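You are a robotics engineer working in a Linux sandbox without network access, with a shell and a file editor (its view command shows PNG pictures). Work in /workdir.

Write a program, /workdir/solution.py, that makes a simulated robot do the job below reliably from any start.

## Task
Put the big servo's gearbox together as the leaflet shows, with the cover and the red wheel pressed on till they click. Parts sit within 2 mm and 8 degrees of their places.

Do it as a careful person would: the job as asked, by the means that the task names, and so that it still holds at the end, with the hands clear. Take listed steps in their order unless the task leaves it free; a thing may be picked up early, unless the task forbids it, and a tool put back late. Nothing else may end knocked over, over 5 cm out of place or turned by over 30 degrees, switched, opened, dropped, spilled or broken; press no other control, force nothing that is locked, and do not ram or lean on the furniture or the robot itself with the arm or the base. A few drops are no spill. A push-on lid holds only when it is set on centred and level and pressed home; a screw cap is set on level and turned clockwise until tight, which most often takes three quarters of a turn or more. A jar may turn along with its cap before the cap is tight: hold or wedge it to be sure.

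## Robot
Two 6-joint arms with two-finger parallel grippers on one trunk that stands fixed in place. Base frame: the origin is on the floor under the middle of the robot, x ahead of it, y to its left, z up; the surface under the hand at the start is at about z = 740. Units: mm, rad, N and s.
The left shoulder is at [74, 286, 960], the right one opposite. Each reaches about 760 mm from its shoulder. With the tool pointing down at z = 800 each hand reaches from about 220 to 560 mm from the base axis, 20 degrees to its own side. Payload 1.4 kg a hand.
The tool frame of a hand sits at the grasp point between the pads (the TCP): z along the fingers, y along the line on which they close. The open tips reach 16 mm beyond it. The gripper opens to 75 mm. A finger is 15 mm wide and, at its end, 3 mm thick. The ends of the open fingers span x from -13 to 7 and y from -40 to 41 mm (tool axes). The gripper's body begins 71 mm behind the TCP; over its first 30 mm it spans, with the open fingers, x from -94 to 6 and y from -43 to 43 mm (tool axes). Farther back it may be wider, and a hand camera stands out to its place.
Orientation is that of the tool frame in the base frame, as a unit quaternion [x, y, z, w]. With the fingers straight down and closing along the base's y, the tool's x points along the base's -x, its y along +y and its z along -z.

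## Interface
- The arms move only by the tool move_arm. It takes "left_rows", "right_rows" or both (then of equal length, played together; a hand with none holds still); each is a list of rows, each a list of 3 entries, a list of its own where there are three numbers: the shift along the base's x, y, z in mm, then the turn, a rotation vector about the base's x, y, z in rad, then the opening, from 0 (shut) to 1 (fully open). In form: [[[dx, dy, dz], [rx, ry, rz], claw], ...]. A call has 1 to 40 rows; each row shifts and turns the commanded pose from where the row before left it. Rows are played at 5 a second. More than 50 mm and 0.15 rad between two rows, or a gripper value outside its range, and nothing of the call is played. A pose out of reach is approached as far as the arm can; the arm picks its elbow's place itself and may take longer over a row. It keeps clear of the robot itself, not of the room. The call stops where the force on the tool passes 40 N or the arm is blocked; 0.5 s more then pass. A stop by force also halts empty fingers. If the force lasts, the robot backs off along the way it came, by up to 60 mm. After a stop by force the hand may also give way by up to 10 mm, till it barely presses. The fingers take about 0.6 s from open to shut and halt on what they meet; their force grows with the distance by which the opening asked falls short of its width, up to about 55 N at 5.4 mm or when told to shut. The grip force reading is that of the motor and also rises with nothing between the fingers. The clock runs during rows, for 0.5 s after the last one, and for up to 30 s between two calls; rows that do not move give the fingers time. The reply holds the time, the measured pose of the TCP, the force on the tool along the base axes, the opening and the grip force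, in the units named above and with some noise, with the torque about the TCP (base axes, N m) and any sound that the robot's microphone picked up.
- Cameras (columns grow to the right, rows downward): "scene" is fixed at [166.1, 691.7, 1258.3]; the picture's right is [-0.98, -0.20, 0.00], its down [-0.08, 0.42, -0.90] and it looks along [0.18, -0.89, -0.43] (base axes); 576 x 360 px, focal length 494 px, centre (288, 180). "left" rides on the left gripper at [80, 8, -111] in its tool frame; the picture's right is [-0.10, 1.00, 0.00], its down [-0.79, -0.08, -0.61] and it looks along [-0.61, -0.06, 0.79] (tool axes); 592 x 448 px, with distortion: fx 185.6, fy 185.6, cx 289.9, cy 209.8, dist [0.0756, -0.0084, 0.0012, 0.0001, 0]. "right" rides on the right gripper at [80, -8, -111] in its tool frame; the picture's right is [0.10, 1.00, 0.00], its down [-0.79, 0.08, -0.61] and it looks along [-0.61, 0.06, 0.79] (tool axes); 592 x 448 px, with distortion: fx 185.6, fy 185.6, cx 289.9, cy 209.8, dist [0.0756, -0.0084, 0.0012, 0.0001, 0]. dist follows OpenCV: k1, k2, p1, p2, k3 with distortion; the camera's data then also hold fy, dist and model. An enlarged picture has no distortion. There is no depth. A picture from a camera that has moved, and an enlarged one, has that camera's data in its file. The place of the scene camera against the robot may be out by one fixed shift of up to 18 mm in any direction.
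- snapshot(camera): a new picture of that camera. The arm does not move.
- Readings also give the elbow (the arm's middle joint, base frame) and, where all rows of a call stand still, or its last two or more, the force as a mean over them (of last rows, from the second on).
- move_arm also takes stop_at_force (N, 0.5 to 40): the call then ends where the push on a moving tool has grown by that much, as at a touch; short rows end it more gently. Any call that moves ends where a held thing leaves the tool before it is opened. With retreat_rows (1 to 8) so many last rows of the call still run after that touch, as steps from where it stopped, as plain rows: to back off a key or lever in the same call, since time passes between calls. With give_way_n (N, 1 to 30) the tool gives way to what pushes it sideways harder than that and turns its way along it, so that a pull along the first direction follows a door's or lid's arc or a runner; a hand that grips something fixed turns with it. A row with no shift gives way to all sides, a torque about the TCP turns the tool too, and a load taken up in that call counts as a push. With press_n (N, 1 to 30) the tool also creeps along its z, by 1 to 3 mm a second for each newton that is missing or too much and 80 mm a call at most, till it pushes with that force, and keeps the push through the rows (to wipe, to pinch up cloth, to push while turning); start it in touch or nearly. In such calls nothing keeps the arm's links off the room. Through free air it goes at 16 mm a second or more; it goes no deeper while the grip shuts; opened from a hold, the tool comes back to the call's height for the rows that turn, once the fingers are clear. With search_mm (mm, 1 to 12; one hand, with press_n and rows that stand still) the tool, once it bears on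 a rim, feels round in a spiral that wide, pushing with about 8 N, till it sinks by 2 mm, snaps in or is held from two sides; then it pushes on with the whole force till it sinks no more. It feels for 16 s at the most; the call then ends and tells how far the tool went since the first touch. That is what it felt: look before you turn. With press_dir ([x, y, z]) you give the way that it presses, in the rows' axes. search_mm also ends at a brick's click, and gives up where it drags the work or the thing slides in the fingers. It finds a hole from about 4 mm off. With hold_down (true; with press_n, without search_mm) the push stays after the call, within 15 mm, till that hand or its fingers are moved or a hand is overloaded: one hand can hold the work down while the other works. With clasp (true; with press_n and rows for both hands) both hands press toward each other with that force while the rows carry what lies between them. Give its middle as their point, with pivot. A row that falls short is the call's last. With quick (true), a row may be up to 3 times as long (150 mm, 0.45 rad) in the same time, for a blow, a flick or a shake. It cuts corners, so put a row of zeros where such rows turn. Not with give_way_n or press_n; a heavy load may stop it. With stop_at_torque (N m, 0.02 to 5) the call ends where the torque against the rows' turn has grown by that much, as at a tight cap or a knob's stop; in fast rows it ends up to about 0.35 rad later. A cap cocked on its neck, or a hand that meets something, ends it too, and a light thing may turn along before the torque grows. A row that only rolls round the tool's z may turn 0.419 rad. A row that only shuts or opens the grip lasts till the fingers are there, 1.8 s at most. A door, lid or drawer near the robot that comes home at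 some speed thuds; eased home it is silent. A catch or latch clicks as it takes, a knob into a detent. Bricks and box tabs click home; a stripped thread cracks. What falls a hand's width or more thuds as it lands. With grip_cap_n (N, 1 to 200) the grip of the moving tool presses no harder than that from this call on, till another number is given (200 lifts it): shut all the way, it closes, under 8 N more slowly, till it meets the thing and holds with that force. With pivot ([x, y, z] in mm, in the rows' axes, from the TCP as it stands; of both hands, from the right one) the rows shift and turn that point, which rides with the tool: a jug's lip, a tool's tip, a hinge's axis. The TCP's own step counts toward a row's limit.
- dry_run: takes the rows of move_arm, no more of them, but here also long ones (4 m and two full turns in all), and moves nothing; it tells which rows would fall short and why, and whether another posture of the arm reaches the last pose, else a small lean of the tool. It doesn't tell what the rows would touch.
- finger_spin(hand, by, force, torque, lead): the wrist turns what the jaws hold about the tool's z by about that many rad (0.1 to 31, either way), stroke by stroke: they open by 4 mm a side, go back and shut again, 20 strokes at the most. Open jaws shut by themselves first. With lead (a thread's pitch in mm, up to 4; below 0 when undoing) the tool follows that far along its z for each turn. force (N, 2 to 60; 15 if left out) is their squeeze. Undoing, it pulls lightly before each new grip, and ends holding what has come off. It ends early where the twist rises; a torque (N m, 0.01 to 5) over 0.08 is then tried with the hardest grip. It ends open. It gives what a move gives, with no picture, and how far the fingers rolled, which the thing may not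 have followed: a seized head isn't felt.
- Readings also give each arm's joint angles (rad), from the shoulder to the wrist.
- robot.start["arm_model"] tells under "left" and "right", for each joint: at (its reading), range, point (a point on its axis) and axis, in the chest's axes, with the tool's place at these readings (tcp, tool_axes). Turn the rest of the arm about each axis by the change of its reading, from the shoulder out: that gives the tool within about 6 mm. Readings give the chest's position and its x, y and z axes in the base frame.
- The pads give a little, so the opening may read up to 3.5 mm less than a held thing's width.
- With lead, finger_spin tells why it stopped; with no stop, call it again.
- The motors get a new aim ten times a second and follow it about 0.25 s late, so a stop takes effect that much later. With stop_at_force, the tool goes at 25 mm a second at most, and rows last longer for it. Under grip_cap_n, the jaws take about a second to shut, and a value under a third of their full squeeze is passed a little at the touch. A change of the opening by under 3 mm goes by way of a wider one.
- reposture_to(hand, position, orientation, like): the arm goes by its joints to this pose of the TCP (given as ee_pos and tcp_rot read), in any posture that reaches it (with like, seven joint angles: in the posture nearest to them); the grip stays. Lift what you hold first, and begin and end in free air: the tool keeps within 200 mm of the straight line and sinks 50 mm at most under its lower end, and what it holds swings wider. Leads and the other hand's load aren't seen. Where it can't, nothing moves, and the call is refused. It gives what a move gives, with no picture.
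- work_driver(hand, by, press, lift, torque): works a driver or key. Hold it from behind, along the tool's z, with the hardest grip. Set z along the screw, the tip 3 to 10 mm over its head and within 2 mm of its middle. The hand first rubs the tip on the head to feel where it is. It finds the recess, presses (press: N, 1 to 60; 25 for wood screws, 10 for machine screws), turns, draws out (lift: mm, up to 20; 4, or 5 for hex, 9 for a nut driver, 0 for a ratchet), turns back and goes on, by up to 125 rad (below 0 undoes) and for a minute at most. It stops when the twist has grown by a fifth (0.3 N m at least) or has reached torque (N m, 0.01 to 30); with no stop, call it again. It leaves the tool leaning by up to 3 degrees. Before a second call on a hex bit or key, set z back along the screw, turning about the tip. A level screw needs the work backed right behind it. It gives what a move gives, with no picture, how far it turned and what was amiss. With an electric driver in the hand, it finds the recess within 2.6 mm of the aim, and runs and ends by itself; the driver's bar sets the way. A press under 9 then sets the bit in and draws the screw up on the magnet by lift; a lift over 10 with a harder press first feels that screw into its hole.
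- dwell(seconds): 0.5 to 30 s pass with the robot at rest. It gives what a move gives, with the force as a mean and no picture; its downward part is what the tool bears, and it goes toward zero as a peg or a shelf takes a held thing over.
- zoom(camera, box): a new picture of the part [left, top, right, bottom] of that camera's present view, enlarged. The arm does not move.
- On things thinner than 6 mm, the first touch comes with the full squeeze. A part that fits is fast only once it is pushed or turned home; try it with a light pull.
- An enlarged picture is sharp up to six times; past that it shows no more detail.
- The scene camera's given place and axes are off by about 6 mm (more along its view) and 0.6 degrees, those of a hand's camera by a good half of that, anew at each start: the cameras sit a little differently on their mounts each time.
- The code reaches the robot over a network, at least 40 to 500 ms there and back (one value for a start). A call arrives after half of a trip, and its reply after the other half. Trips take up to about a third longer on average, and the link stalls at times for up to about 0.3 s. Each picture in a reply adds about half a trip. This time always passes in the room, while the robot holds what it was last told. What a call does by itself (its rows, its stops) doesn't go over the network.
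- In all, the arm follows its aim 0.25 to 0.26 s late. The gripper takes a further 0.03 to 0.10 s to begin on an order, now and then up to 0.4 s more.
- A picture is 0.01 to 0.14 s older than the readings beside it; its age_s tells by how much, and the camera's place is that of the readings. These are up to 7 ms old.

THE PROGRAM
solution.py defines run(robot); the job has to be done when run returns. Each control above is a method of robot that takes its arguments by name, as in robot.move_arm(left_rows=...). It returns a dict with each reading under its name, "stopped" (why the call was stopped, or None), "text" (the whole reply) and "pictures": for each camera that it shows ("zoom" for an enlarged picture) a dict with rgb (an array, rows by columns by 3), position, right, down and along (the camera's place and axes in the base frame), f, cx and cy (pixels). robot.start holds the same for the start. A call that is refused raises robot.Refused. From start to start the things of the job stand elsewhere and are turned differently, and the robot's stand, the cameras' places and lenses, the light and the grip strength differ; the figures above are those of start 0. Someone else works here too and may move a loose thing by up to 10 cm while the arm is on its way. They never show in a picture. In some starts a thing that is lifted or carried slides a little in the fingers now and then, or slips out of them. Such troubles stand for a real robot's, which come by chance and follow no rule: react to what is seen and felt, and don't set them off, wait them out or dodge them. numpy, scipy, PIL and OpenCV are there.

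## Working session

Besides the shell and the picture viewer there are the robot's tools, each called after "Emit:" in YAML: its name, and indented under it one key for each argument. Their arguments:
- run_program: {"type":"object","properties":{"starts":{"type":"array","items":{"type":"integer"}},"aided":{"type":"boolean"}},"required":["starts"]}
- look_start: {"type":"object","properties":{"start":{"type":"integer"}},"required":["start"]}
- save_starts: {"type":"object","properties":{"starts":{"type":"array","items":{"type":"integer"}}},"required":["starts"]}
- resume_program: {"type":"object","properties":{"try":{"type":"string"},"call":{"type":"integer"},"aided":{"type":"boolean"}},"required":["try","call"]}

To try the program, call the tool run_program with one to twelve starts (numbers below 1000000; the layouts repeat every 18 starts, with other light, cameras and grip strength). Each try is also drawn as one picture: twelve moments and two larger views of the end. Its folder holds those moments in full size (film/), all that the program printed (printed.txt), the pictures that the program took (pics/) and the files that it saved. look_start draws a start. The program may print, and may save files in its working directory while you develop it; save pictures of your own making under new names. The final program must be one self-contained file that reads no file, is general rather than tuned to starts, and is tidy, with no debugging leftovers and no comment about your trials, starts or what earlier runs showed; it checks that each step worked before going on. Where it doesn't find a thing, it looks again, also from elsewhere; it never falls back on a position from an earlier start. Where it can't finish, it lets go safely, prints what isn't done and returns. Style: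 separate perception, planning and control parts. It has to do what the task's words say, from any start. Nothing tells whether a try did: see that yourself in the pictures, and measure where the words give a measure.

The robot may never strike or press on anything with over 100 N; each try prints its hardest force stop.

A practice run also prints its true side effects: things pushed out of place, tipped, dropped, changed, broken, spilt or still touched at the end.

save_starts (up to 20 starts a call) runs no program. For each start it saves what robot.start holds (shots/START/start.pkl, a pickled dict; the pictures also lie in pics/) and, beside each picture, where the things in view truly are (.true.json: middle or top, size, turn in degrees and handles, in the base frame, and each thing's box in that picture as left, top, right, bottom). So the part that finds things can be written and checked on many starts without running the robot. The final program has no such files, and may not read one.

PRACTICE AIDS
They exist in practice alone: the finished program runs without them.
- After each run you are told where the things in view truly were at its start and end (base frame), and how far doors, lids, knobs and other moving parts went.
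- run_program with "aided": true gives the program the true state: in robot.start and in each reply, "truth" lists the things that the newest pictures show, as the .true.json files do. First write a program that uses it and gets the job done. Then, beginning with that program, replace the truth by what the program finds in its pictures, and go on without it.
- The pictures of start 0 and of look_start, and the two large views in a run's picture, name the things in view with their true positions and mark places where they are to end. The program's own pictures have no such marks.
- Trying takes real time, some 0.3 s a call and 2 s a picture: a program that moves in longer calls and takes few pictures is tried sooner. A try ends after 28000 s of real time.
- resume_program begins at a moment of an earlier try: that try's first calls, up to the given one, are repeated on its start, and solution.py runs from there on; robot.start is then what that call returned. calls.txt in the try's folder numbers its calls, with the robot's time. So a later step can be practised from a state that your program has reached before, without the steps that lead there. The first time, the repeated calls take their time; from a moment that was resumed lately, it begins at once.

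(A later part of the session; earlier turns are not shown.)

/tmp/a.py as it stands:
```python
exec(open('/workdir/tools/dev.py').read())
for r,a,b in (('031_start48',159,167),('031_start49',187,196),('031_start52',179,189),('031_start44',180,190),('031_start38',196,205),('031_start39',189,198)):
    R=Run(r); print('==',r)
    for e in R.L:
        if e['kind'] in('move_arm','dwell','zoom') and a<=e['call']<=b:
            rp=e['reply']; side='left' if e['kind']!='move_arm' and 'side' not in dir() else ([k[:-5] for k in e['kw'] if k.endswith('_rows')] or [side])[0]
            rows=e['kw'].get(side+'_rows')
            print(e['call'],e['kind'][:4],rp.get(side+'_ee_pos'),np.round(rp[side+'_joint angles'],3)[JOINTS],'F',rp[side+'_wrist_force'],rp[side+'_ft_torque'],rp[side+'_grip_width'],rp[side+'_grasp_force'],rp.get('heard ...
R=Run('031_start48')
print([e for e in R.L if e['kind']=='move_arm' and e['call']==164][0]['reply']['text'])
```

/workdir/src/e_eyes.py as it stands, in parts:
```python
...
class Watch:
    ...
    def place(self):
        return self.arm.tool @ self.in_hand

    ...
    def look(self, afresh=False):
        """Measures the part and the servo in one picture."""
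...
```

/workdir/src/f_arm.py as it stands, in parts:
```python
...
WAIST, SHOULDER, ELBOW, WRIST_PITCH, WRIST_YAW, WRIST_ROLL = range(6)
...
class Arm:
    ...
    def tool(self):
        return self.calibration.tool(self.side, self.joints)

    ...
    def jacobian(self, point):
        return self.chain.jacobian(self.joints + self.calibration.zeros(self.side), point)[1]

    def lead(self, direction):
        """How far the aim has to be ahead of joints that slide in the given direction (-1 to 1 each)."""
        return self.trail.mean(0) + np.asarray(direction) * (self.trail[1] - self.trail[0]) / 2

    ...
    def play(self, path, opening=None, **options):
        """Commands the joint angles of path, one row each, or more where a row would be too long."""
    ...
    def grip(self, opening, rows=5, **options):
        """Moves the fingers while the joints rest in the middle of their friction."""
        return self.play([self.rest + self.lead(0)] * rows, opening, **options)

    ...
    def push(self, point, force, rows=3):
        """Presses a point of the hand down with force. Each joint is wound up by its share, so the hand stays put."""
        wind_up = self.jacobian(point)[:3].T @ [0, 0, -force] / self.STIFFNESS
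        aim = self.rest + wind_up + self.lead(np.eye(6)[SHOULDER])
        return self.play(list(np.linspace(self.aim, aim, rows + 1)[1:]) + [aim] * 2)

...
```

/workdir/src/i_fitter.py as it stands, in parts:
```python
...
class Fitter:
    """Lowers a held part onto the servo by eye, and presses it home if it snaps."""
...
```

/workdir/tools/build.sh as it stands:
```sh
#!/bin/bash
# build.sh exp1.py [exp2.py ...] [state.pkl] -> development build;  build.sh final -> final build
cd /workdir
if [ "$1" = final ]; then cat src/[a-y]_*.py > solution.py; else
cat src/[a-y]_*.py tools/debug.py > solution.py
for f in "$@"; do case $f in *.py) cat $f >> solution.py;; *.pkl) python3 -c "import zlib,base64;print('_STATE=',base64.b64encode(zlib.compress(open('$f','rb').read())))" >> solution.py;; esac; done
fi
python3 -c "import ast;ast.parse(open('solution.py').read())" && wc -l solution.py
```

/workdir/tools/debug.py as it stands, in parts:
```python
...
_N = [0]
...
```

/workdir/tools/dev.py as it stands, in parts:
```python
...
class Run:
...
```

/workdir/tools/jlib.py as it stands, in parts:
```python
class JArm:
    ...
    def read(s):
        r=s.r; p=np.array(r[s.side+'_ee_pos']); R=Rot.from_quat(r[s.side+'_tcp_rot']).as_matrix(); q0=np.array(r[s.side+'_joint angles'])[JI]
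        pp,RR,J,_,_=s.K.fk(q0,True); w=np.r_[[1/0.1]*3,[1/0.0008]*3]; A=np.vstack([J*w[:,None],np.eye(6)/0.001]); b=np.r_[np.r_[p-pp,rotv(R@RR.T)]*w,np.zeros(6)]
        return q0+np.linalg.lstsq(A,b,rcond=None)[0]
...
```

```bash
cd /workdir && sed -i "s/if e\['kind'\] in('move_arm','dwell','zoom') and/if e['kind'] in('move_arm','dwell') and/" /tmp/a.py && python3 /tmp/a.py
```

```text
== 031_start48
160 move [437.7, 31.9, 814.8] [ 0.6   0.92  1.14  1.02  1.31 -0.94] F [-4.2, 2.1, 2.1] [-0.28, -0.63, 0.04] 37.2 50.2 snap (array([  0.7,  -0.5, -10.4]), array([ 0.,  0., -0.]), 2)
162 move [436.6, 32.1, 813.9] [ 0.6   0.92  1.14  1.02  1.32 -0.94] F [-2.8, 1.9, 11.8] [-0.35, -0.44, -0.01] 37.2 50.6 None (array([-17.6,  14.9, -26.2]), array([ 0.07,  0.07, -0.  ]), 4)
163 move [437.5, 31.4, 814.6] [ 0.6   0.92  1.14  1.03  1.31 -0.94] F [-4.4, 3.2, 2.5] [-0.33, -0.55, 0.0] 37.2 50.2 None (array([ 17.1, -14.6,  31.4]), array([-0.07, -0.07,  0.  ]), 4)
164 move [437.6, 31.3, 814.7] [ 0.6   0.92  1.14  1.02  1.31 -0.94] F [-0.6, 1.6, -1.2] [-0.03, 0.01, 0.0] 47.3 0.1 pop (array([ 3.6, -2.5, 12.8]), array([-0.02, -0.02, -0.  ]), 5)
165 move [437.8, 31.4, 852.3] [ 0.6   0.89  1.04  1.15  1.31 -0.94] F [-0.2, -0.5, -1.4] [0.0, -0.03, 0.01] 47.3 0.0 None (array([ 4.4, -2.5, 57.3]), array([-0.02, -0.03,  0.  ]), 8)
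166 dwel [437.8, 31.7, 852.7] [ 0.6   0.89  1.04  1.16  1.31 -0.94] F [-0.7, 0.3, -1.9] [-0.02, -0.04, 0.01] 47.3 0.1 None 
== 031_start49
187 move [436.4, -74.3, 811.9] [ 0.62  0.91  1.19  1.08  1.57 -0.98] F [-3.7, -1.9, 2.4] [0.06, -0.04, -0.03] 37.0 53.0 None (array([ 2. ,  1.4, -9.7]), array([ 0., -0.,  0.]), 2)
189 move [436.0, -73.2, 810.4] [ 0.62  0.91  1.19  1.08  1.57 -0.98] F [-1.2, -0.4, 9.1] [0.27, -0.08, 0.0] 37.0 52.5 None (array([-10.6,  -0.9, -25.1]), array([ 0.  ,  0.05, -0.  ]), 4)
190 move [435.6, -72.7, 808.8] [ 0.62  0.92  1.19  1.07  1.57 -0.98] F [-4.9, -2.2, 18.2] [0.31, -0.71, 0.11] 37.0 52.4 snap (array([ -9. ,  -1.4, -22.6]), array([ 0.  ,  0.04, -0.  ]), 4)
191 move [435.2, -73.1, 807.4] [ 0.62  0.92  1.19  1.07  1.57 -0.98] F [-2.9, -2.1, 23.0] [0.46, -0.69, 0.12] 37.1 53.3 None (array([ -5.9,  -1.1, -13.8]), array([ 0.  ,  0.02, -0.  ]), 4)
192 move [435.9, -74.9, 811.0] [ 0.62  0.91  1.19  1.08  1.57 -0.98] F [-5.4, -2.8, 0.7] [0.26, -0.81, 0.11] 37.1 52.8 None (array([24.7,  2.7, 65.3]), array([-0.01, -0.12,  0.  ]), 4)
193 move [436.3, -74.8, 811.8] [ 0.62  0.91  1.18  1.08  1.57 -0.98] F [-0.7, -0.6, -0.7] [0.01, 0.01, -0.02] 47.6 0.0 pop (array([ 3.3,  2.3, 11.1]), array([ 0.02, -0.02, -0.  ]), 5)
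194 move [436.5, -75.6, 850.5] [ 0.62  0.87  1.1   1.21  1.57 -0.98] F [-0.3, -0.3, -2.1] [0.04, -0.03, 0.02] 47.6 0.1 None (array([ 2. ,  1.3, 54.9]), array([ 0.01, -0.02, -0.  ]), 8)
195 dwel [436.6, -75.6, 850.8] [ 0.62  0.87  1.1   1.21  1.57 -0.98] F [-0.6, 0.1, -1.5] [0.02, -0.03, 0.02] 47.6 0.0 None 
== 031_start52
179 move [381.2, 109.5, 814.4] [0.4  0.48 1.93 0.72 1.51 1.96] F [-0.8, 1.0, 6.7] [-0.12, -0.12, 0.03] 37.3 58.0 None (array([  1.2,  -0.5, -10.4]), array([0.  , 0.01, 0.  ]), 2)
181 move [381.3, 111.3, 812.2] [0.4  0.48 1.93 0.72 1.51 1.96] F [-3.2, 1.6, 10.7] [-0.22, -0.19, -0.03] 37.3 57.9 None (array([-12.2,  12. , -17.3]), array([0.06, 0.04, 0.  ]), 4)
182 move [381.4, 111.4, 810.9] [0.4  0.49 1.93 0.71 1.51 1.96] F [-1.0, 1.9, 17.6] [-0.37, -0.22, -0.05] 37.3 57.5 None (array([-11. ,   9.9, -15.6]), array([ 0.05,  0.04, -0.  ]), 4)
183 move [381.3, 111.7, 808.8] [0.4  0.49 1.93 0.71 1.51 1.96] F [-3.2, 2.1, 21.4] [-0.27, -0.84, 0.04] 37.3 57.6 snap (array([-7.3,  6.5, -9.3]), array([ 0.03,  0.02, -0.  ]), 4)
184 move [379.8, 111.4, 806.9] [0.4  0.5  1.93 0.71 1.52 1.96] F [-3.3, 2.3, 26.3] [-0.26, -0.69, 0.07] 37.3 57.8 None (array([-5.5,  5. , -7. ]), array([ 0.02,  0.02, -0.  ]), 4)
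185 move [381.4, 110.2, 813.2] [0.4  0.48 1.93 0.72 1.51 1.95] F [-5.4, 2.3, 2.0] [-0.26, -1.15, 0.21] 37.3 58.4 None (array([ 37.4, -34. ,  53.3]), array([-0.16, -0.13,  0.  ]), 4)
186 move [382.0, 109.7, 814.1] [0.4  0.48 1.93 0.72 1.51 1.96] F [-1.8, 1.1, 0.3] [0.01, -0.02, -0.02] 47.5 0.0 pop (array([ 3.6, -1.5,  9.4]), array([-0.01, -0.03, -0.  ]), 5)
187 move [381.2, 110.4, 855.4] [0.4  0.4  1.87 0.86 1.51 1.95] F [0.1, 0.5, -1.0] [0.0, 0.01, 0.0] 47.5 0.2 None (array([ 3.5, -1.8, 52.5]), array([-0.01, -0.03, -0.  ]), 8)
188 dwel [381.2, 110.4, 855.7] [0.4  0.4  1.87 0.86 1.51 1.95] F [-0.3, -0.5, -2.5] [-0.03, -0.06, 0.01] 47.5 0.2 None 
== 031_start44
180 move [385.1, 18.2, 810.0] [ 0.78  0.88  1.24  1.03  1.56 -0.79] F [-1.3, 1.5, 5.4] [-0.12, -0.1, 0.02] 37.4 57.0 None (array([ 1.3, -1.3, -9.9]), array([-0., -0., -0.]), 2)
182 move [384.8, 17.7, 808.7] [ 0.78  0.88  1.24  1.03  1.55 -0.79] F [-1.9, 2.4, 10.0] [-0.24, -0.15, -0.01] 37.4 57.5 None (array([-10.1,   3.5, -23. ]), array([0.01, 0.05, 0.  ]), 4)
183 move [384.5, 17.6, 807.4] [ 0.78  0.89  1.24  1.03  1.55 -0.79] F [-1.5, 1.6, 18.8] [-0.49, -0.25, -0.04] 37.4 56.7 None (array([ -8.7,   3.7, -21.6]), array([0.01, 0.04, 0.  ]), 4)
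184 move [383.6, 17.5, 805.8] [ 0.78  0.89  1.25  1.03  1.55 -0.79] F [-2.9, 0.7, 25.0] [-0.48, -0.69, -0.22] 37.2 56.4 snap (array([ -5.7,   2.5, -13.2]), array([0.01, 0.02, 0.  ]), 4)
185 move [383.5, 17.9, 804.9] [ 0.78  0.89  1.25  1.03  1.55 -0.79] F [-3.3, 3.3, 28.5] [-0.55, -0.51, -0.18] 37.2 57.3 None (array([ -4.3,   1.8, -10.4]), array([0.  , 0.02, 0.  ]), 4)
186 move [384.5, 17.9, 809.2] [ 0.78  0.88  1.24  1.03  1.56 -0.79] F [-2.7, 1.6, 3.1] [-0.5, -0.68, -0.23] 37.2 56.8 None (array([ 28.6, -11.3,  73.1]), array([-0.03, -0.13, -0.  ]), 4)
187 move [385.0, 18.0, 809.9] [ 0.78  0.88  1.24  1.03  1.56 -0.79] F [0.7, -0.8, 0.0] [0.0, 0.0, -0.02] 47.2 0.0 None (array([ 3.1, -3.1, 11.7]), array([-0.02, -0.02,  0.  ]), 5)
188 move [385.4, 17.4, 849.8] [ 0.78  0.84  1.16  1.16  1.56 -0.79] F [-0.6, 0.3, -2.1] [-0.02, -0.02, -0.02] 47.2 0.1 None (array([ 2. , -2.7, 55.4]), array([-0.02, -0.02, -0.  ]), 8)
189 dwel [385.4, 17.5, 850.1] [ 0.78  0.84  1.16  1.16  1.56 -0.79] F [0.2, -0.4, -1.6] [-0.04, 0.0, 0.01] 47.2 0.0 None 
== 031_start38
196 move [383.0, -25.6, 817.7] [ 0.84  1.01  0.97  1.16  1.54 -0.65] F [1.7, -3.2, 4.7] [-0.09, -0.01, 0.01] 37.2 50.5 None (array([-3. ,  2.7,  3.7]), array([ 0.01,  0.01, -0.  ]), 20)
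198 move [382.5, -25.5, 816.6] [ 0.84  1.01  0.97  1.16  1.54 -0.65] F [-1.1, 0.0, 10.1] [-0.31, -0.14, 0.01] 37.2 51.0 None (array([ -8.2,   6. , -24.7]), array([ 0.03,  0.04, -0.  ]), 4)
199 move [382.3, -24.8, 815.0] [ 0.84  1.01  0.97  1.16  1.54 -0.65] F [-1.3, 0.8, 17.3] [-0.41, -0.7, 0.02] 37.2 50.5 snap (array([ -8.8,   6.9, -24. ]), array([ 0.03,  0.04, -0.  ]), 4)
200 move [382.3, -24.0, 814.0] [ 0.83  1.01  0.98  1.16  1.54 -0.65] F [-2.9, -0.1, 23.7] [-0.41, -0.67, -0.01] 37.2 51.1 None (array([ -5.8,   4.3, -14.6]), array([0.01, 0.03, 0.  ]), 4)
201 move [383.3, -24.8, 817.0] [ 0.84  1.01  0.97  1.16  1.54 -0.64] F [0.3, -0.9, 2.5] [-0.36, -0.49, -0.01] 37.2 50.9 None (array([ 24.6, -18.6,  69.5]), array([-0.08, -0.12,  0.  ]), 4)
202 move [383.2, -24.9, 817.5] [ 0.84  1.01  0.97  1.16  1.54 -0.64] F [0.9, 0.1, -0.3] [-0.03, 0.01, -0.01] 47.3 0.2 None (array([ 2.7, -2.9, 12.1]), array([-0.02, -0.02,  0.  ]), 5)
203 move [382.7, -23.4, 855.1] [ 0.83  0.98  0.87  1.29  1.54 -0.65] F [0.1, -0.4, -1.9] [-0.03, -0.06, -0.03] 47.3 0.1 None (array([ 3.5, -4.9, 52.6]), array([-0.02, -0.03, -0.  ]), 8)
204 dwel [382.6, -23.6, 855.7] [ 0.84  0.98  0.87  1.29  1.54 -0.65] F [0.6, -1.1, -1.3] [-0.02, -0.02, 0.03] 47.3 0.2 None 
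== 031_start39
189 move [381.2, 14.2, 819.1] [ 0.76  0.78  1.38  0.92  1.48 -0.79] F [-0.5, 0.4, 0.9] [-0.02, 0.02, 0.02] 37.1 57.5 None (array([-3. ,  2. ,  4.9]), array([ 0.  ,  0.01, -0.  ]), 18)
191 move [382.4, 14.3, 813.9] [ 0.76  0.79  1.38  0.9   1.48 -0.79] F [-4.5, 2.7, 1.3] [-0.42, -0.45, 0.0] 37.1 57.1 snap (array([ 3.1, -2.1, -7. ]), array([-0.  , -0.01,  0.  ]), 2)
193 move [381.5, 14.0, 811.9] [ 0.76  0.79  1.38  0.9   1.48 -0.79] F [-3.3, 2.4, 10.0] [-0.41, -0.55, 0.01] 37.1 57.3 None (array([-12. ,   7.4, -21.5]), array([ 0.03,  0.05, -0.  ]), 4)
194 move [382.4, 14.7, 813.5] [ 0.76  0.79  1.38  0.9   1.49 -0.79] F [-3.1, 1.6, 2.7] [-0.28, -0.78, 0.04] 37.1 57.2 None (array([11.4, -6.8, 26.6]), array([-0.03, -0.05,  0.  ]), 4)
195 move [382.6, 14.4, 814.3] [ 0.76  0.79  1.38  0.91  1.49 -0.79] F [0.1, -0.2, -0.4] [0.06, -0.01, 0.0] 47.1 0.1 None (array([ 3. , -2.9, 11.5]), array([-0.02, -0.02,  0.  ]), 5)
196 move [382.6, 13.7, 853.2] [ 0.77  0.74  1.3   1.02  1.49 -0.79] F [0.0, 0.0, -1.5] [-0.03, -0.01, -0.02] 47.1 0.1 None (array([ 1.7, -3.6, 56.2]), array([-0.02, -0.02, -0.  ]), 8)
197 dwel [382.7, 13.6, 853.5] [ 0.77  0.74  1.3   1.03  1.49 -0.79] F [0.4, 0.1, -1.5] [-0.07, -0.04, -0.03] 47.1 0.0 None 
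time: 259.8
left_ee_pos: [437.6, 31.3, 814.7]
left_tcp_rot: [0.694, 0.708, -0.121, 0.052]
left_wrist_force: [-0.6, 1.6, -1.2]
left_mean force: [-0.35, 0.33, -0.06]
left_ft_torque: [-0.03, 0.01, 0.0]
left_grip_width: 47.3
left_grasp_force: 0.1
left_joint angles: [0.602, 0.916, 0.0, 1.14, 1.025, 1.314, -0.941]
left_elbow: [250.7, 168.3, 1120.8]
right_ee_pos: [248.5, -389.3, 982.0]
right_tcp_rot: [0.168, 0.986, 0.001, -0.009]
right_wrist_force: [-0.6, -0.1, -0.2]
right_mean force: [0.6, -0.12, -0.4]
right_ft_torque: [-0.02, -0.04, 0.0]
right_grip_width: 17.2
right_grasp_force: 0.1
right_joint angles: [-0.422, -0.059, 0.0, 1.878, 1.34, 1.574, -0.086]
right_elbow: [64.1, -302.2, 1226.1]
left joints allow a turn about the tool's z of: [1.047, -3.142]
chest position: [-0.0, -0.3, 960.0]
chest axes: [[1.0, 0.0, 0.0], [0.0, 1.0, 0.0], [0.0, 0.0, 1.0]]
heard: pop
```

```bash
cd /workdir && cat > /tmp/a.py <<'E'
exec(open('/workdir/tools/dev.py').read())
R=Run('031_start52')
for e in R.L:
    if e['kind']=='move_arm' and 184<=e['call']<=186:
        rows=e['kw']['left_rows']; print(e['call'],[(np.round(r[0],2).tolist(),np.round(r[1],4).tolist(),round(r[2],3)) for r in rows])
E
python3 /tmp/a.py
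cat > solution.py <<'E'
import numpy as np
def run(robot):
    def mv(tag, s, r, o, n=4):
        rp = robot.move_arm(left_rows=[[list(s), list(r), o]] + [[[0,0,0],[0,0,0],o]] * n)
        print(tag, rp['left_ee_pos'], rp['left_wrist_force'], rp['left_ft_torque'], rp['left_grip_width'], rp.get('heard'), rp['stopped'])
        return rp
    mv('relax closed', (3.6,-1.5,9.4), (-0.01,-0.03,0), 0)
    for k in range(12):
        rp = mv(f'pull {2*k+2}', np.array((1.4,-1.25,1.75))*2, np.array((-0.006,-0.0045,0))*2, 0)
        if rp.get('heard'): break
E
```

```text
184 [([-2.74, 2.49, -3.55], [0.0115, 0.0085, -0.0006], 0.0), ([-2.77, 2.51, -3.49], [0.0115, 0.0085, -0.0007], 0.0), ([0.0, 0.0, 0.0], [0.0, 0.0, 0.0], 0.0), ([0.0, 0.0, 0.0], [0.0, 0.0, 0.0], 0.0)]
185 [([19.73, -17.5, 25.14], [-0.0814, -0.0633, 0.0038], 0.0), ([17.67, -16.51, 28.15], [-0.0816, -0.0634, -0.0008], 0.0), ([0.0, 0.0, 0.0], [0.0, 0.0, 0.0], 0.0), ([0.0, 0.0, 0.0], [0.0, 0.0, 0.0], 0.0)]
186 [([3.6, -1.51, 9.4], [-0.0104, -0.0247, -0.0], 0.627), ([0.0, 0.0, 0.0], [0.0, 0.0, 0.0], 0.627), ([0.0, 0.0, 0.0], [0.0, 0.0, 0.0], 0.627), ([0.0, 0.0, 0.0], [0.0, 0.0, 0.0], 0.627), ([0.0, 0.0, 0.0], [0.0, 0.0, 0.0], 0.627)]
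```

Emit:
resume_program:
  try: "031_start52"
  call: 185

```text
start 52: the program ran to its end; ended at 339 s after 13 calls; force stops 0; side effects: sv cover is still touched; picture: runs/032_start52/film.png
truly, at the start (base frame, mm): nylon gear middle [366.0, 12.0, 746.0], turned -93.0 degrees; output gear middle [310.0, 209.0, 753.0], turned 90.0 degrees; gear cover middle [277.0, -41.0, 751.0], turned 111.0 degrees; servo wheel middle [432.0, 41.0, 745.0], turned -154.0 degrees; new propeller middle [345.0, -200.0, 746.0], turned 0.0 degrees; spinner nut middle [280.0, -265.0, 755.0], turned -90.0 degrees; cracked propeller middle [215.0, -340.0, 746.0], turned -90.0 degrees; leaflet middle [640.0, 107.0, 873.0], turned -88.0 degrees
truly, at the end (base frame, mm): nylon gear middle [385.0, 129.0, 798.0], turned -89.0 degrees; output gear middle [386.0, 109.0, 807.0], turned 97.0 degrees; gear cover middle [388.0, 115.0, 810.0], turned -90.0 degrees; servo wheel middle [432.0, 41.0, 745.0], turned -154.0 degrees; leaflet middle [640.0, 107.0, 873.0], turned -88.0 degrees; cracked propeller middle [215.0, -340.0, 746.0], turned -90.0 degrees; spinner nut middle [280.0, -265.0, 755.0], turned -90.0 degrees; scrap tray middle [335.0, -545.0, 752.0], turned -90.0 degrees; new propeller middle [345.0, -200.0, 746.0], turned 0.0 degrees; plywood rib middle [380.0, -709.0, 763.0], turned -90.0 degrees; leaflet middle [634.0, -370.0, 873.0], turned -90.0 degrees; plywood rib middle [380.0, -735.0, 763.0], turned -90.0 degrees; end rib middle [380.0, -761.0, 763.0], turned -90.0 degrees
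relax closed [383.0, 108.4, 821.3] [-0.7, 1.6, 4.5] [-0.04, 0.05, 0.0] 37.3 None None
pull 2 [383.2, 108.1, 821.8] [0.3, 2.1, 3.4] [0.0, 0.02, 0.01] 37.3 None None
pull 4 [383.3, 107.9, 822.2] [0.3, 1.2, 2.0] [0.01, 0.04, 0.0] 37.3 None None
pull 6 [383.6, 107.8, 822.6] [0.0, 0.0, 1.0] [0.05, -0.02, 0.0] 37.3 None None
pull 8 [383.9, 107.4, 822.9] [0.0, 0.9, 0.4] [0.08, 0.05, -0.02] 37.3 None None
pull 10 [384.2, 107.0, 823.4] [-1.3, 1.7, -0.3] [0.06, -0.01, -0.01] 37.3 None None
pull 12 [384.7, 106.9, 823.8] [-0.9, 1.8, 0.2] [0.04, 0.01, -0.03] 37.3 None None
pull 14 [384.8, 106.3, 824.3] [-2.6, 1.9, -1.4] [0.03, -0.04, -0.03] 37.3 None None
pull 16 [385.1, 106.3, 824.8] [-3.1, 2.1, -1.6] [0.04, -0.04, 0.0] 37.3 None None
pull 18 [385.7, 105.9, 827.0] [-1.5, 2.9, -1.4] [0.04, -0.06, 0.02] 37.3 None None
pull 20 [385.7, 105.3, 827.6] [-4.1, 2.7, -2.5] [0.04, -0.03, -0.08] 37.3 None None
pull 22 [385.8, 105.0, 828.3] [-3.9, 2.9, -2.4] [0.02, -0.04, 0.02] 37.3 None None
pull 24 [386.0, 104.7, 828.9] [-3.8, 4.0, -2.0] [0.1, -0.01, -0.01] 37.3 None None
```

```bash
cd /workdir && ls runs/032_start52 runs/032_start52/pics | head -30; head -5 runs/032_start52/calls.txt; tail -18 runs/032_start52/calls.txt
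cat > solution.py <<'E'
import numpy as np
def run(robot):
    print(robot.start['text'])
    def mv(tag, s, r, o, n=4):
        rp = robot.move_arm(left_rows=[[list(s), list(r), o]] + [[[0,0,0],[0,0,0],o]] * n)
        print(tag, rp['left_ee_pos'], rp['left_wrist_force'], rp['left_ft_torque'], rp['left_grip_width'], rp.get('heard'), rp['stopped'])
        return rp
    mv('still', (0,0,0), (0,0,0), 0)
    mv('open', (0,0,0), (0,0,0), 0.627)
    mv('up', (0,0,40), (0,0,0), 0.627)
E
```

```text
runs/032_start52:
calls.txt
film
film.png
printed.txt
solution.py
1 2.2 s move_arm
2 3.6 s dwell
3 5.9 s move_arm
4 7.1 s dwell
5 7.4 s zoom
181 307.6 s move_arm
182 309.3 s move_arm
183 311.0 s move_arm
184 312.6 s move_arm
185 314.1 s move_arm
186 316.0 s move_arm
187 317.8 s move_arm
188 319.7 s move_arm
189 321.6 s move_arm
190 323.4 s move_arm
191 325.3 s move_arm
192 327.1 s move_arm
193 329.0 s move_arm
194 330.9 s move_arm
195 332.8 s move_arm
196 334.6 s move_arm
197 336.5 s move_arm
198 338.4 s move_armls: cannot access 'runs/032_start52/pics': No such file or directory
```

Emit:
resume_program:
  try: "031_start52"
  call: 185

```text
start 52: the program ran to its end; ended at 320 s after 3 calls; force stops 0; side effects: none; picture: runs/033_start52/film.png
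truly, at the start (base frame, mm): nylon gear middle [366.0, 12.0, 746.0], turned -93.0 degrees; output gear middle [310.0, 209.0, 753.0], turned 90.0 degrees; gear cover middle [277.0, -41.0, 751.0], turned 111.0 degrees; servo wheel middle [432.0, 41.0, 745.0], turned -154.0 degrees; new propeller middle [345.0, -200.0, 746.0], turned 0.0 degrees; spinner nut middle [280.0, -265.0, 755.0], turned -90.0 degrees; cracked propeller middle [215.0, -340.0, 746.0], turned -90.0 degrees; leaflet middle [640.0, 107.0, 873.0], turned -88.0 degrees
truly, at the end (base frame, mm): output gear middle [385.0, 110.0, 806.0], turned 97.0 degrees; gear cover middle [384.0, 118.0, 805.0], turned -89.0 degrees; servo wheel middle [432.0, 41.0, 745.0], turned -154.0 degrees; leaflet middle [640.0, 107.0, 873.0], turned -88.0 degrees; cracked propeller middle [215.0, -340.0, 746.0], turned -90.0 degrees; spinner nut middle [280.0, -265.0, 755.0], turned -90.0 degrees; scrap tray middle [335.0, -545.0, 752.0], turned -90.0 degrees; new propeller middle [345.0, -200.0, 746.0], turned 0.0 degrees; plywood rib middle [380.0, -709.0, 763.0], turned -90.0 degrees; leaflet middle [634.0, -370.0, 873.0], turned -90.0 degrees; plywood rib middle [380.0, -735.0, 763.0], turned -90.0 degrees; end rib middle [380.0, -761.0, 763.0], turned -90.0 degrees
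time: 314.1
left_ee_pos: [382.9, 109.1, 820.5]
left_tcp_rot: [-0.702, 0.711, -0.02, -0.028]
left_wrist_force: [-1.9, 2.7, 6.2]
left_mean force: [-2.36, 1.64, 7.68]
left_ft_torque: [-0.03, -0.01, -0.01]
left_grip_width: 37.3
left_grasp_force: 58.0
left_joint angles: [0.396, 0.471, 0.0, 1.918, 0.735, 1.503, 1.955]
left_elbow: [188.6, 246.4, 1196.4]
right_ee_pos: [258.7, -404.3, 992.3]
right_tcp_rot: [0.239, 0.971, -0.004, 0.027]
right_wrist_force: [0.6, 0.2, -0.3]
right_mean force: [0.2, 0.19, -0.02]
right_ft_torque: [-0.01, -0.01, 0.02]
right_grip_width: 74.8
right_grasp_force: 0.1
right_joint angles: [-0.487, -0.063, 0.0, 1.829, 1.319, 1.566, -0.002]
right_elbow: [64.6, -303.0, 1225.7]
left joints allow a turn about the tool's z of: [4.189, 0.0]
chest position: [-0.2, 0.1, 960.0]
chest axes: [[1.0, 0.0, 0.0001], [0.0, 1.0, 0.0], [-0.0001, 0.0, 1.0]]
still [383.0, 109.1, 820.6] [-2.5, 1.5, 5.0] [-0.02, 0.0, 0.02] 37.3 None None
open [382.8, 109.2, 814.6] [-0.7, 0.6, 0.6] [0.04, 0.03, 0.04] 47.3 None None
up [376.0, 111.8, 834.9] [-0.2, -0.4, -1.5] [-0.01, -0.01, -0.02] 47.3 None None
```

```bash
cd /workdir && cat > exp/pop1.py <<'E'

class Done(BaseException): pass
def _say(arm, tag):
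    r = arm.reply; s = arm.side
    print(_N[0], tag, 'z', round(arm.tool[2,3],1), r[s+'_wrist_force'], r.get(s+'_mean force'), r[s+'_ft_torque'], arm.width, r.get('heard'), r['stopped'])
def _press(self):
    arm = self.arm; p = lambda: self.watch.place[:3, 3]
    def snap():
        for force in (10, 14, 18, 21, 24, 27, 30, 33):
            arm.push(p(), force, 2); _say(arm, f'push {force}')
            if arm.reply.get('heard'): break
    snap()
    arm.push(p(), 0, 2); _say(arm, 'push 0')
    arm.play([arm.rest + arm.lead(0)] * 5); _say(arm, 'relax closed')
    for f in (2, 4, 6, 8, 11, 14, 18, 22, 26):
        wind = arm.jacobian(p())[:3].T @ [0, 0, f] / arm.STIFFNESS
        arm.play([arm.rest + wind + arm.lead(-np.eye(6)[SHOULDER])] * 4); _say(arm, f'pull {f}')
        if arm.reply.get('heard'): break
    raise Done()
Fitter.press = _press
_run2 = run
def run(robot):
    try: _run2(robot)
    except Done: pass
E
tools/build.sh exp/pop1.py runs/031_start52/state_137.pkl
```

```text
1679 solution.py
```

Emit:
resume_program:
  try: "031_start52"
  call: 137

```text
start 52: the program ran to its end; ended at 322 s after 53 calls; force stops 0; side effects: sv cover is still touched; picture: runs/034_start52/film.png
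truly, at the start (base frame, mm): nylon gear middle [366.0, 12.0, 746.0], turned -93.0 degrees; output gear middle [310.0, 209.0, 753.0], turned 90.0 degrees; gear cover middle [277.0, -41.0, 751.0], turned 111.0 degrees; servo wheel middle [432.0, 41.0, 745.0], turned -154.0 degrees; new propeller middle [345.0, -200.0, 746.0], turned 0.0 degrees; spinner nut middle [280.0, -265.0, 755.0], turned -90.0 degrees; cracked propeller middle [215.0, -340.0, 746.0], turned -90.0 degrees; leaflet middle [640.0, 107.0, 873.0], turned -88.0 degrees
truly, at the end (base frame, mm): nylon gear middle [385.0, 129.0, 798.0], turned -89.0 degrees; output gear middle [386.0, 109.0, 806.0], turned 95.0 degrees; gear cover middle [388.0, 117.0, 810.0], turned -90.0 degrees; servo wheel middle [432.0, 41.0, 745.0], turned -154.0 degrees; leaflet middle [640.0, 107.0, 873.0], turned -88.0 degrees; cracked propeller middle [215.0, -340.0, 746.0], turned -90.0 degrees; spinner nut middle [280.0, -265.0, 755.0], turned -90.0 degrees; scrap tray middle [335.0, -545.0, 752.0], turned -90.0 degrees; new propeller middle [345.0, -200.0, 746.0], turned 0.0 degrees; plywood rib middle [380.0, -709.0, 763.0], turned -90.0 degrees; leaflet middle [634.0, -370.0, 873.0], turned -90.0 degrees; plywood rib middle [380.0, -735.0, 763.0], turned -90.0 degrees; end rib middle [380.0, -761.0, 763.0], turned -90.0 degrees
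#137 PLAN cover at [273. -36.] yaw -67: left cost 5.3 pitch 0.0 yaw -67->92 
#143  at [268.7 -33.4 739.1] in tool [ 3.8 -2.4 76.8] 0.98 0.98
#146  at [268.2 -33.8 738.9] in tool [-3.  -0.5 39.8] 0.96 0.95
#149  at [268.2 -33.4 739.3] in tool [-2.4  0.1 26. ] 0.94
#156  at [268.5 -33.6 740.3] in tool [-2.6  1.3 23.2] 0.93
#162  at [269.1 -33.4 740.5] in tool [-2.3  0.8 23.6] 0.94
#166 cover grip,go      F -2 held [  2.01  -0.   -22.95] [-0.2 -0.1] w 37.1 0.96
#169 cover go           rel [-5.12 -0.38 99.28] tilt [-1.4 -3.1] yaw 0.6 F -0 held [  1.95   0.2  -22.99] [-0.2 -0.1] w 37.1 0.90 0.94
#172 cover go           rel [-0.47  1.11 79.46] tilt [0.  0.1] yaw -0.6 F -1 held [  2.04   0.15 -22.95] [-0.2 -0.2] w 37.1 0.96 0.85
#175 cover go           rel [-2.5  -4.62 68.21] tilt [-0.   0.2] yaw 0.3 F -0 held [  2.03   0.14 -22.93] [-0.2 -0.2] w 37.1 0.90 0.84
#177 cover ease         rel [ 0.28  1.61 52.19] tilt [1.  2.6] yaw 0.2 F 3 held [  1.95   0.15 -22.98] [-0.2 -0.2] w 37.1 0.76 0.98
#179 cover ease         rel [-0.27  0.35 46.51] tilt [1.  2.5] yaw 0.1 F 3 held [  1.86   0.17 -23.04] [-0.3 -0.2] w 37.1 0.93 0.89
180 push 10 z 806.5 [-2.1, 1.1, 10.0] [-2.08, 1.5, 10.34] [-0.2, -0.14, 0.02] 37.1 None None
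181 push 14 z 805.9 [-0.7, 1.5, 13.7] [-1.42, 1.2, 13.9] [-0.3, -0.13, 0.01] 37.1 None None
182 push 18 z 805.1 [-2.6, 2.2, 17.4] [-1.7, 2.09, 17.41] [-0.42, -0.22, -0.04] 37.1 None None
183 push 21 z 804.2 [-2.1, 3.1, 19.7] [-1.8, 2.13, 19.62] [-0.41, -0.25, -0.05] 37.1 None None
   #184 text: heard: snap
184 push 24 z 803.1 [-4.4, 2.5, 23.5] [-4.03, 2.3, 22.6] [-0.22, -0.74, 0.08] 37.1 snap None
185 push 0 z 807.4 [-2.9, 0.7, 3.6] [-3.7, 0.73, 5.77] [0.03, -0.92, 0.15] 37.1 None None
186 relax closed z 808.4 [-2.9, 1.3, 1.2] [-2.75, 0.28, 1.53] [-0.16, -1.11, 0.28] 37.1 None None
187 pull 2 z 809.8 [-1.0, -0.7, -4.9] [-1.16, -0.46, -3.87] [-0.06, -0.78, 0.23] 37.1 None None
188 pull 4 z 810.1 [0.3, -0.7, -6.5] [-0.09, -0.02, -6.09] [-0.2, -0.64, 0.13] 37.1 None None
189 pull 6 z 810.4 [-0.3, -0.3, -7.9] [-0.32, -0.32, -7.64] [-0.23, -0.59, 0.18] 37.1 None None
   #190 text: heard: pop
190 pull 8 z 814.3 [-1.1, 0.7, -3.1] [-1.18, 0.26, -9.12] [0.06, -0.08, 0.02] 37.1 pop None
```

```bash
cd /workdir && cat > exp/pop2.py <<'E'

class Done(BaseException): pass
def _say(arm, tag):
    r = arm.reply; s = arm.side
    print(_N[0], tag, 'z', round(arm.tool[2,3],1), r.get(s+'_mean force'), r[s+'_ft_torque'], arm.width, r[s+'_grasp_force'], r.get('heard'), r['stopped'])
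def _press(self):
    arm = self.arm; p = lambda: self.watch.place[:3, 3]
    def snap():
        for force in (10, 18, 23, 27, 30, 33):
            arm.push(p(), force, 2)
            if arm.reply.get('heard'): break
        _say(arm, f'push {force}')
    snap()
    arm.push(p(), 4, 2); _say(arm, 'push 4')
    for cap in (25, 12, 6, 3):
        arm.play([arm.aim] * 3, grip_cap_n=cap); _say(arm, f'cap {cap}')
    arm.play([arm.aim] * 3, 47, grip_cap_n=200); _say(arm, 'open')
    arm.rest = arm.joints
    arm.grip(47); _say(arm, 'rest')
    self.watch.look()
    arm.grip(0, 6); _say(arm, 'regrip')
    for f in (4, 6, 8, 10, 12, 14, 18):
        wind = arm.jacobian(p())[:3].T @ [0, 0, f] / arm.STIFFNESS
        arm.play([arm.rest + wind + arm.lead(-np.eye(6)[SHOULDER])] * 4); _say(arm, f'pull {f}')
        if arm.reply.get('heard'): break
    arm.push(p(), 2, 2); _say(arm, 'push 2')
    self.watch.look()
    snap()
    raise Done()
Fitter.press = _press
_run2 = run
def run(robot):
    try: _run2(robot)
    except Done: pass
E
tools/build.sh exp/pop2.py runs/031_start52/state_137.pkl
```

```text
1689 solution.py
```

Emit:
resume_program:
  try: "031_start52"
  call: 137

```text
start 52: the program ran to its end; ended at 349 s after 68 calls; force stops 0; side effects: sv cover is still touched; picture: runs/035_start52/film.png
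truly, at the start (base frame, mm): nylon gear middle [366.0, 12.0, 746.0], turned -93.0 degrees; output gear middle [310.0, 209.0, 753.0], turned 90.0 degrees; gear cover middle [277.0, -41.0, 751.0], turned 111.0 degrees; servo wheel middle [432.0, 41.0, 745.0], turned -154.0 degrees; new propeller middle [345.0, -200.0, 746.0], turned 0.0 degrees; spinner nut middle [280.0, -265.0, 755.0], turned -90.0 degrees; cracked propeller middle [215.0, -340.0, 746.0], turned -90.0 degrees; leaflet middle [640.0, 107.0, 873.0], turned -88.0 degrees
truly, at the end (base frame, mm): nylon gear middle [385.0, 129.0, 798.0], turned -89.0 degrees; output gear middle [385.0, 110.0, 806.0], turned 95.0 degrees; gear cover middle [385.0, 120.0, 797.0], turned -90.0 degrees; servo wheel middle [432.0, 41.0, 745.0], turned -154.0 degrees; leaflet middle [640.0, 107.0, 873.0], turned -88.0 degrees; cracked propeller middle [215.0, -340.0, 746.0], turned -90.0 degrees; spinner nut middle [280.0, -265.0, 755.0], turned -90.0 degrees; scrap tray middle [335.0, -545.0, 752.0], turned -90.0 degrees; new propeller middle [345.0, -200.0, 746.0], turned 0.0 degrees; plywood rib middle [380.0, -709.0, 763.0], turned -90.0 degrees; leaflet middle [634.0, -370.0, 873.0], turned -90.0 degrees; plywood rib middle [380.0, -735.0, 763.0], turned -90.0 degrees; end rib middle [380.0, -761.0, 763.0], turned -90.0 degrees
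.73   0.12 -23.47] [-0.1 -0.1] w 37.0 0.91 0.83
#166 cover go           rel [-1.81 -3.61 68.68] tilt [0.1 0.2] yaw 0.4 F 0 held [  2.71   0.1  -23.46] [-0.1 -0.1] w 37.0 0.92 0.85
#171 cover creep,creep,creep,creep rel [-1.07 -5.48 68.59] tilt [ 0.4 -0.3] yaw 0.4 F -1 held [  2.71   0.1  -23.47] [-0.1 -0.1] w 37.0 0.83 0.84
#174 cover creep,creep  rel [-2.29 -4.91 68.81] tilt [-0.1 -0.1] yaw 0.4 F -1 held [  2.72   0.1  -23.47] [-0.1 -0.1] w 37.0 0.88 0.84
#176 cover ease         rel [ 0.63  1.92 52.1 ] tilt [1.1 2.4] yaw 0.1 F 3 held [  2.64   0.11 -23.51] [-0.2 -0.1] w 37.0 0.73 0.99
#178 cover ease         rel [-0.28  0.34 46.25] tilt [1.1 2.3] yaw 0.1 F 5 held [  2.53   0.15 -23.59] [-0.1 -0.1] w 37.0 0.76 0.94
   #181 text: heard: snap
181 push 23 z 803.7 [-3.46, 2.63, 22.5] [-0.22, -0.77, 0.07] 37.0 57.9 snap None
182 push 4 z 807.1 [-4.58, 1.75, 8.14] [-0.09, -1.02, 0.26] 37.0 57.7 None None
183 cap 25 z 806.9 [-3.19, 1.73, 5.97] [-0.15, -0.42, 0.06] 37.8 25.3 None None
184 cap 12 z 806.4 [-2.06, 1.51, 4.14] [-0.08, -0.41, -0.05] 37.9 13.0 None None
185 cap 6 z 806.2 [-1.44, 1.3, 5.06] [-0.06, -0.18, -0.07] 38.0 7.2 None None
186 cap 3 z 806.2 [-1.43, 1.46, 5.38] [0.02, -0.13, -0.02] 38.0 7.3 None None
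187 open z 802.3 [-0.31, 0.58, 1.53] [-0.01, 0.02, -0.02] 47.1 0.2 None None
188 rest z 803.0 [1.03, -0.04, -0.17] [0.0, 0.04, -0.01] 47.1 0.1 None None
#189 cover push10=10,push18=18,push23=22,push4=8,grip rel [-0.39  0.08 45.4 ] tilt [-0.7  0.3] yaw 0.2 F -0 held [  0.9   -2.54 -17.46] [-2.6  3. ] w 47.1 0.23 1.00 0.90
190 regrip z 803.2 [1.82, 0.55, 0.19] [-0.1, 0.04, -0.07] 37.9 58.4 None None
191 pull 4 z 804.6 [0.66, -0.73, -5.9] [-0.09, -0.14, 0.03] 37.9 58.1 None None
192 pull 6 z 804.7 [0.0, -0.16, -8.83] [-0.09, -0.22, 0.09] 37.9 57.7 None None
193 pull 8 z 805.0 [-0.15, 0.11, -11.07] [-0.22, -0.27, 0.1] 37.9 58.3 None None
194 pull 10 z 805.6 [0.25, -0.09, -12.32] [-0.17, -0.26, 0.1] 37.9 58.3 None None
195 pull 12 z 805.9 [0.85, 0.2, -13.88] [-0.13, -0.47, 0.2] 37.9 58.1 None None
196 pull 14 z 806.2 [0.71, -0.48, -15.38] [-0.15, -0.24, 0.06] 37.9 58.4 None None
197 pull 18 z 807.0 [0.84, -0.45, -18.38] [-0.09, -0.39, 0.11] 37.9 58.4 None None
198 push 2 z 801.4 [-0.7, 1.58, 2.12] [-0.21, -0.09, -0.09] 37.9 57.7 None None
#199 cover grip,push2=2 rel [ 0.63 -0.12 44.37] tilt [-0.   0.3] yaw 0.2 F 2 held [  2.07  -0.21 -18.35] [-2.   2.4] w 37.9 0.29 0.92 0.87
205 push 33 z 792.3 [-3.81, 1.84, 28.27] [-0.13, -0.81, 0.08] 37.9 57.8 None None
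```

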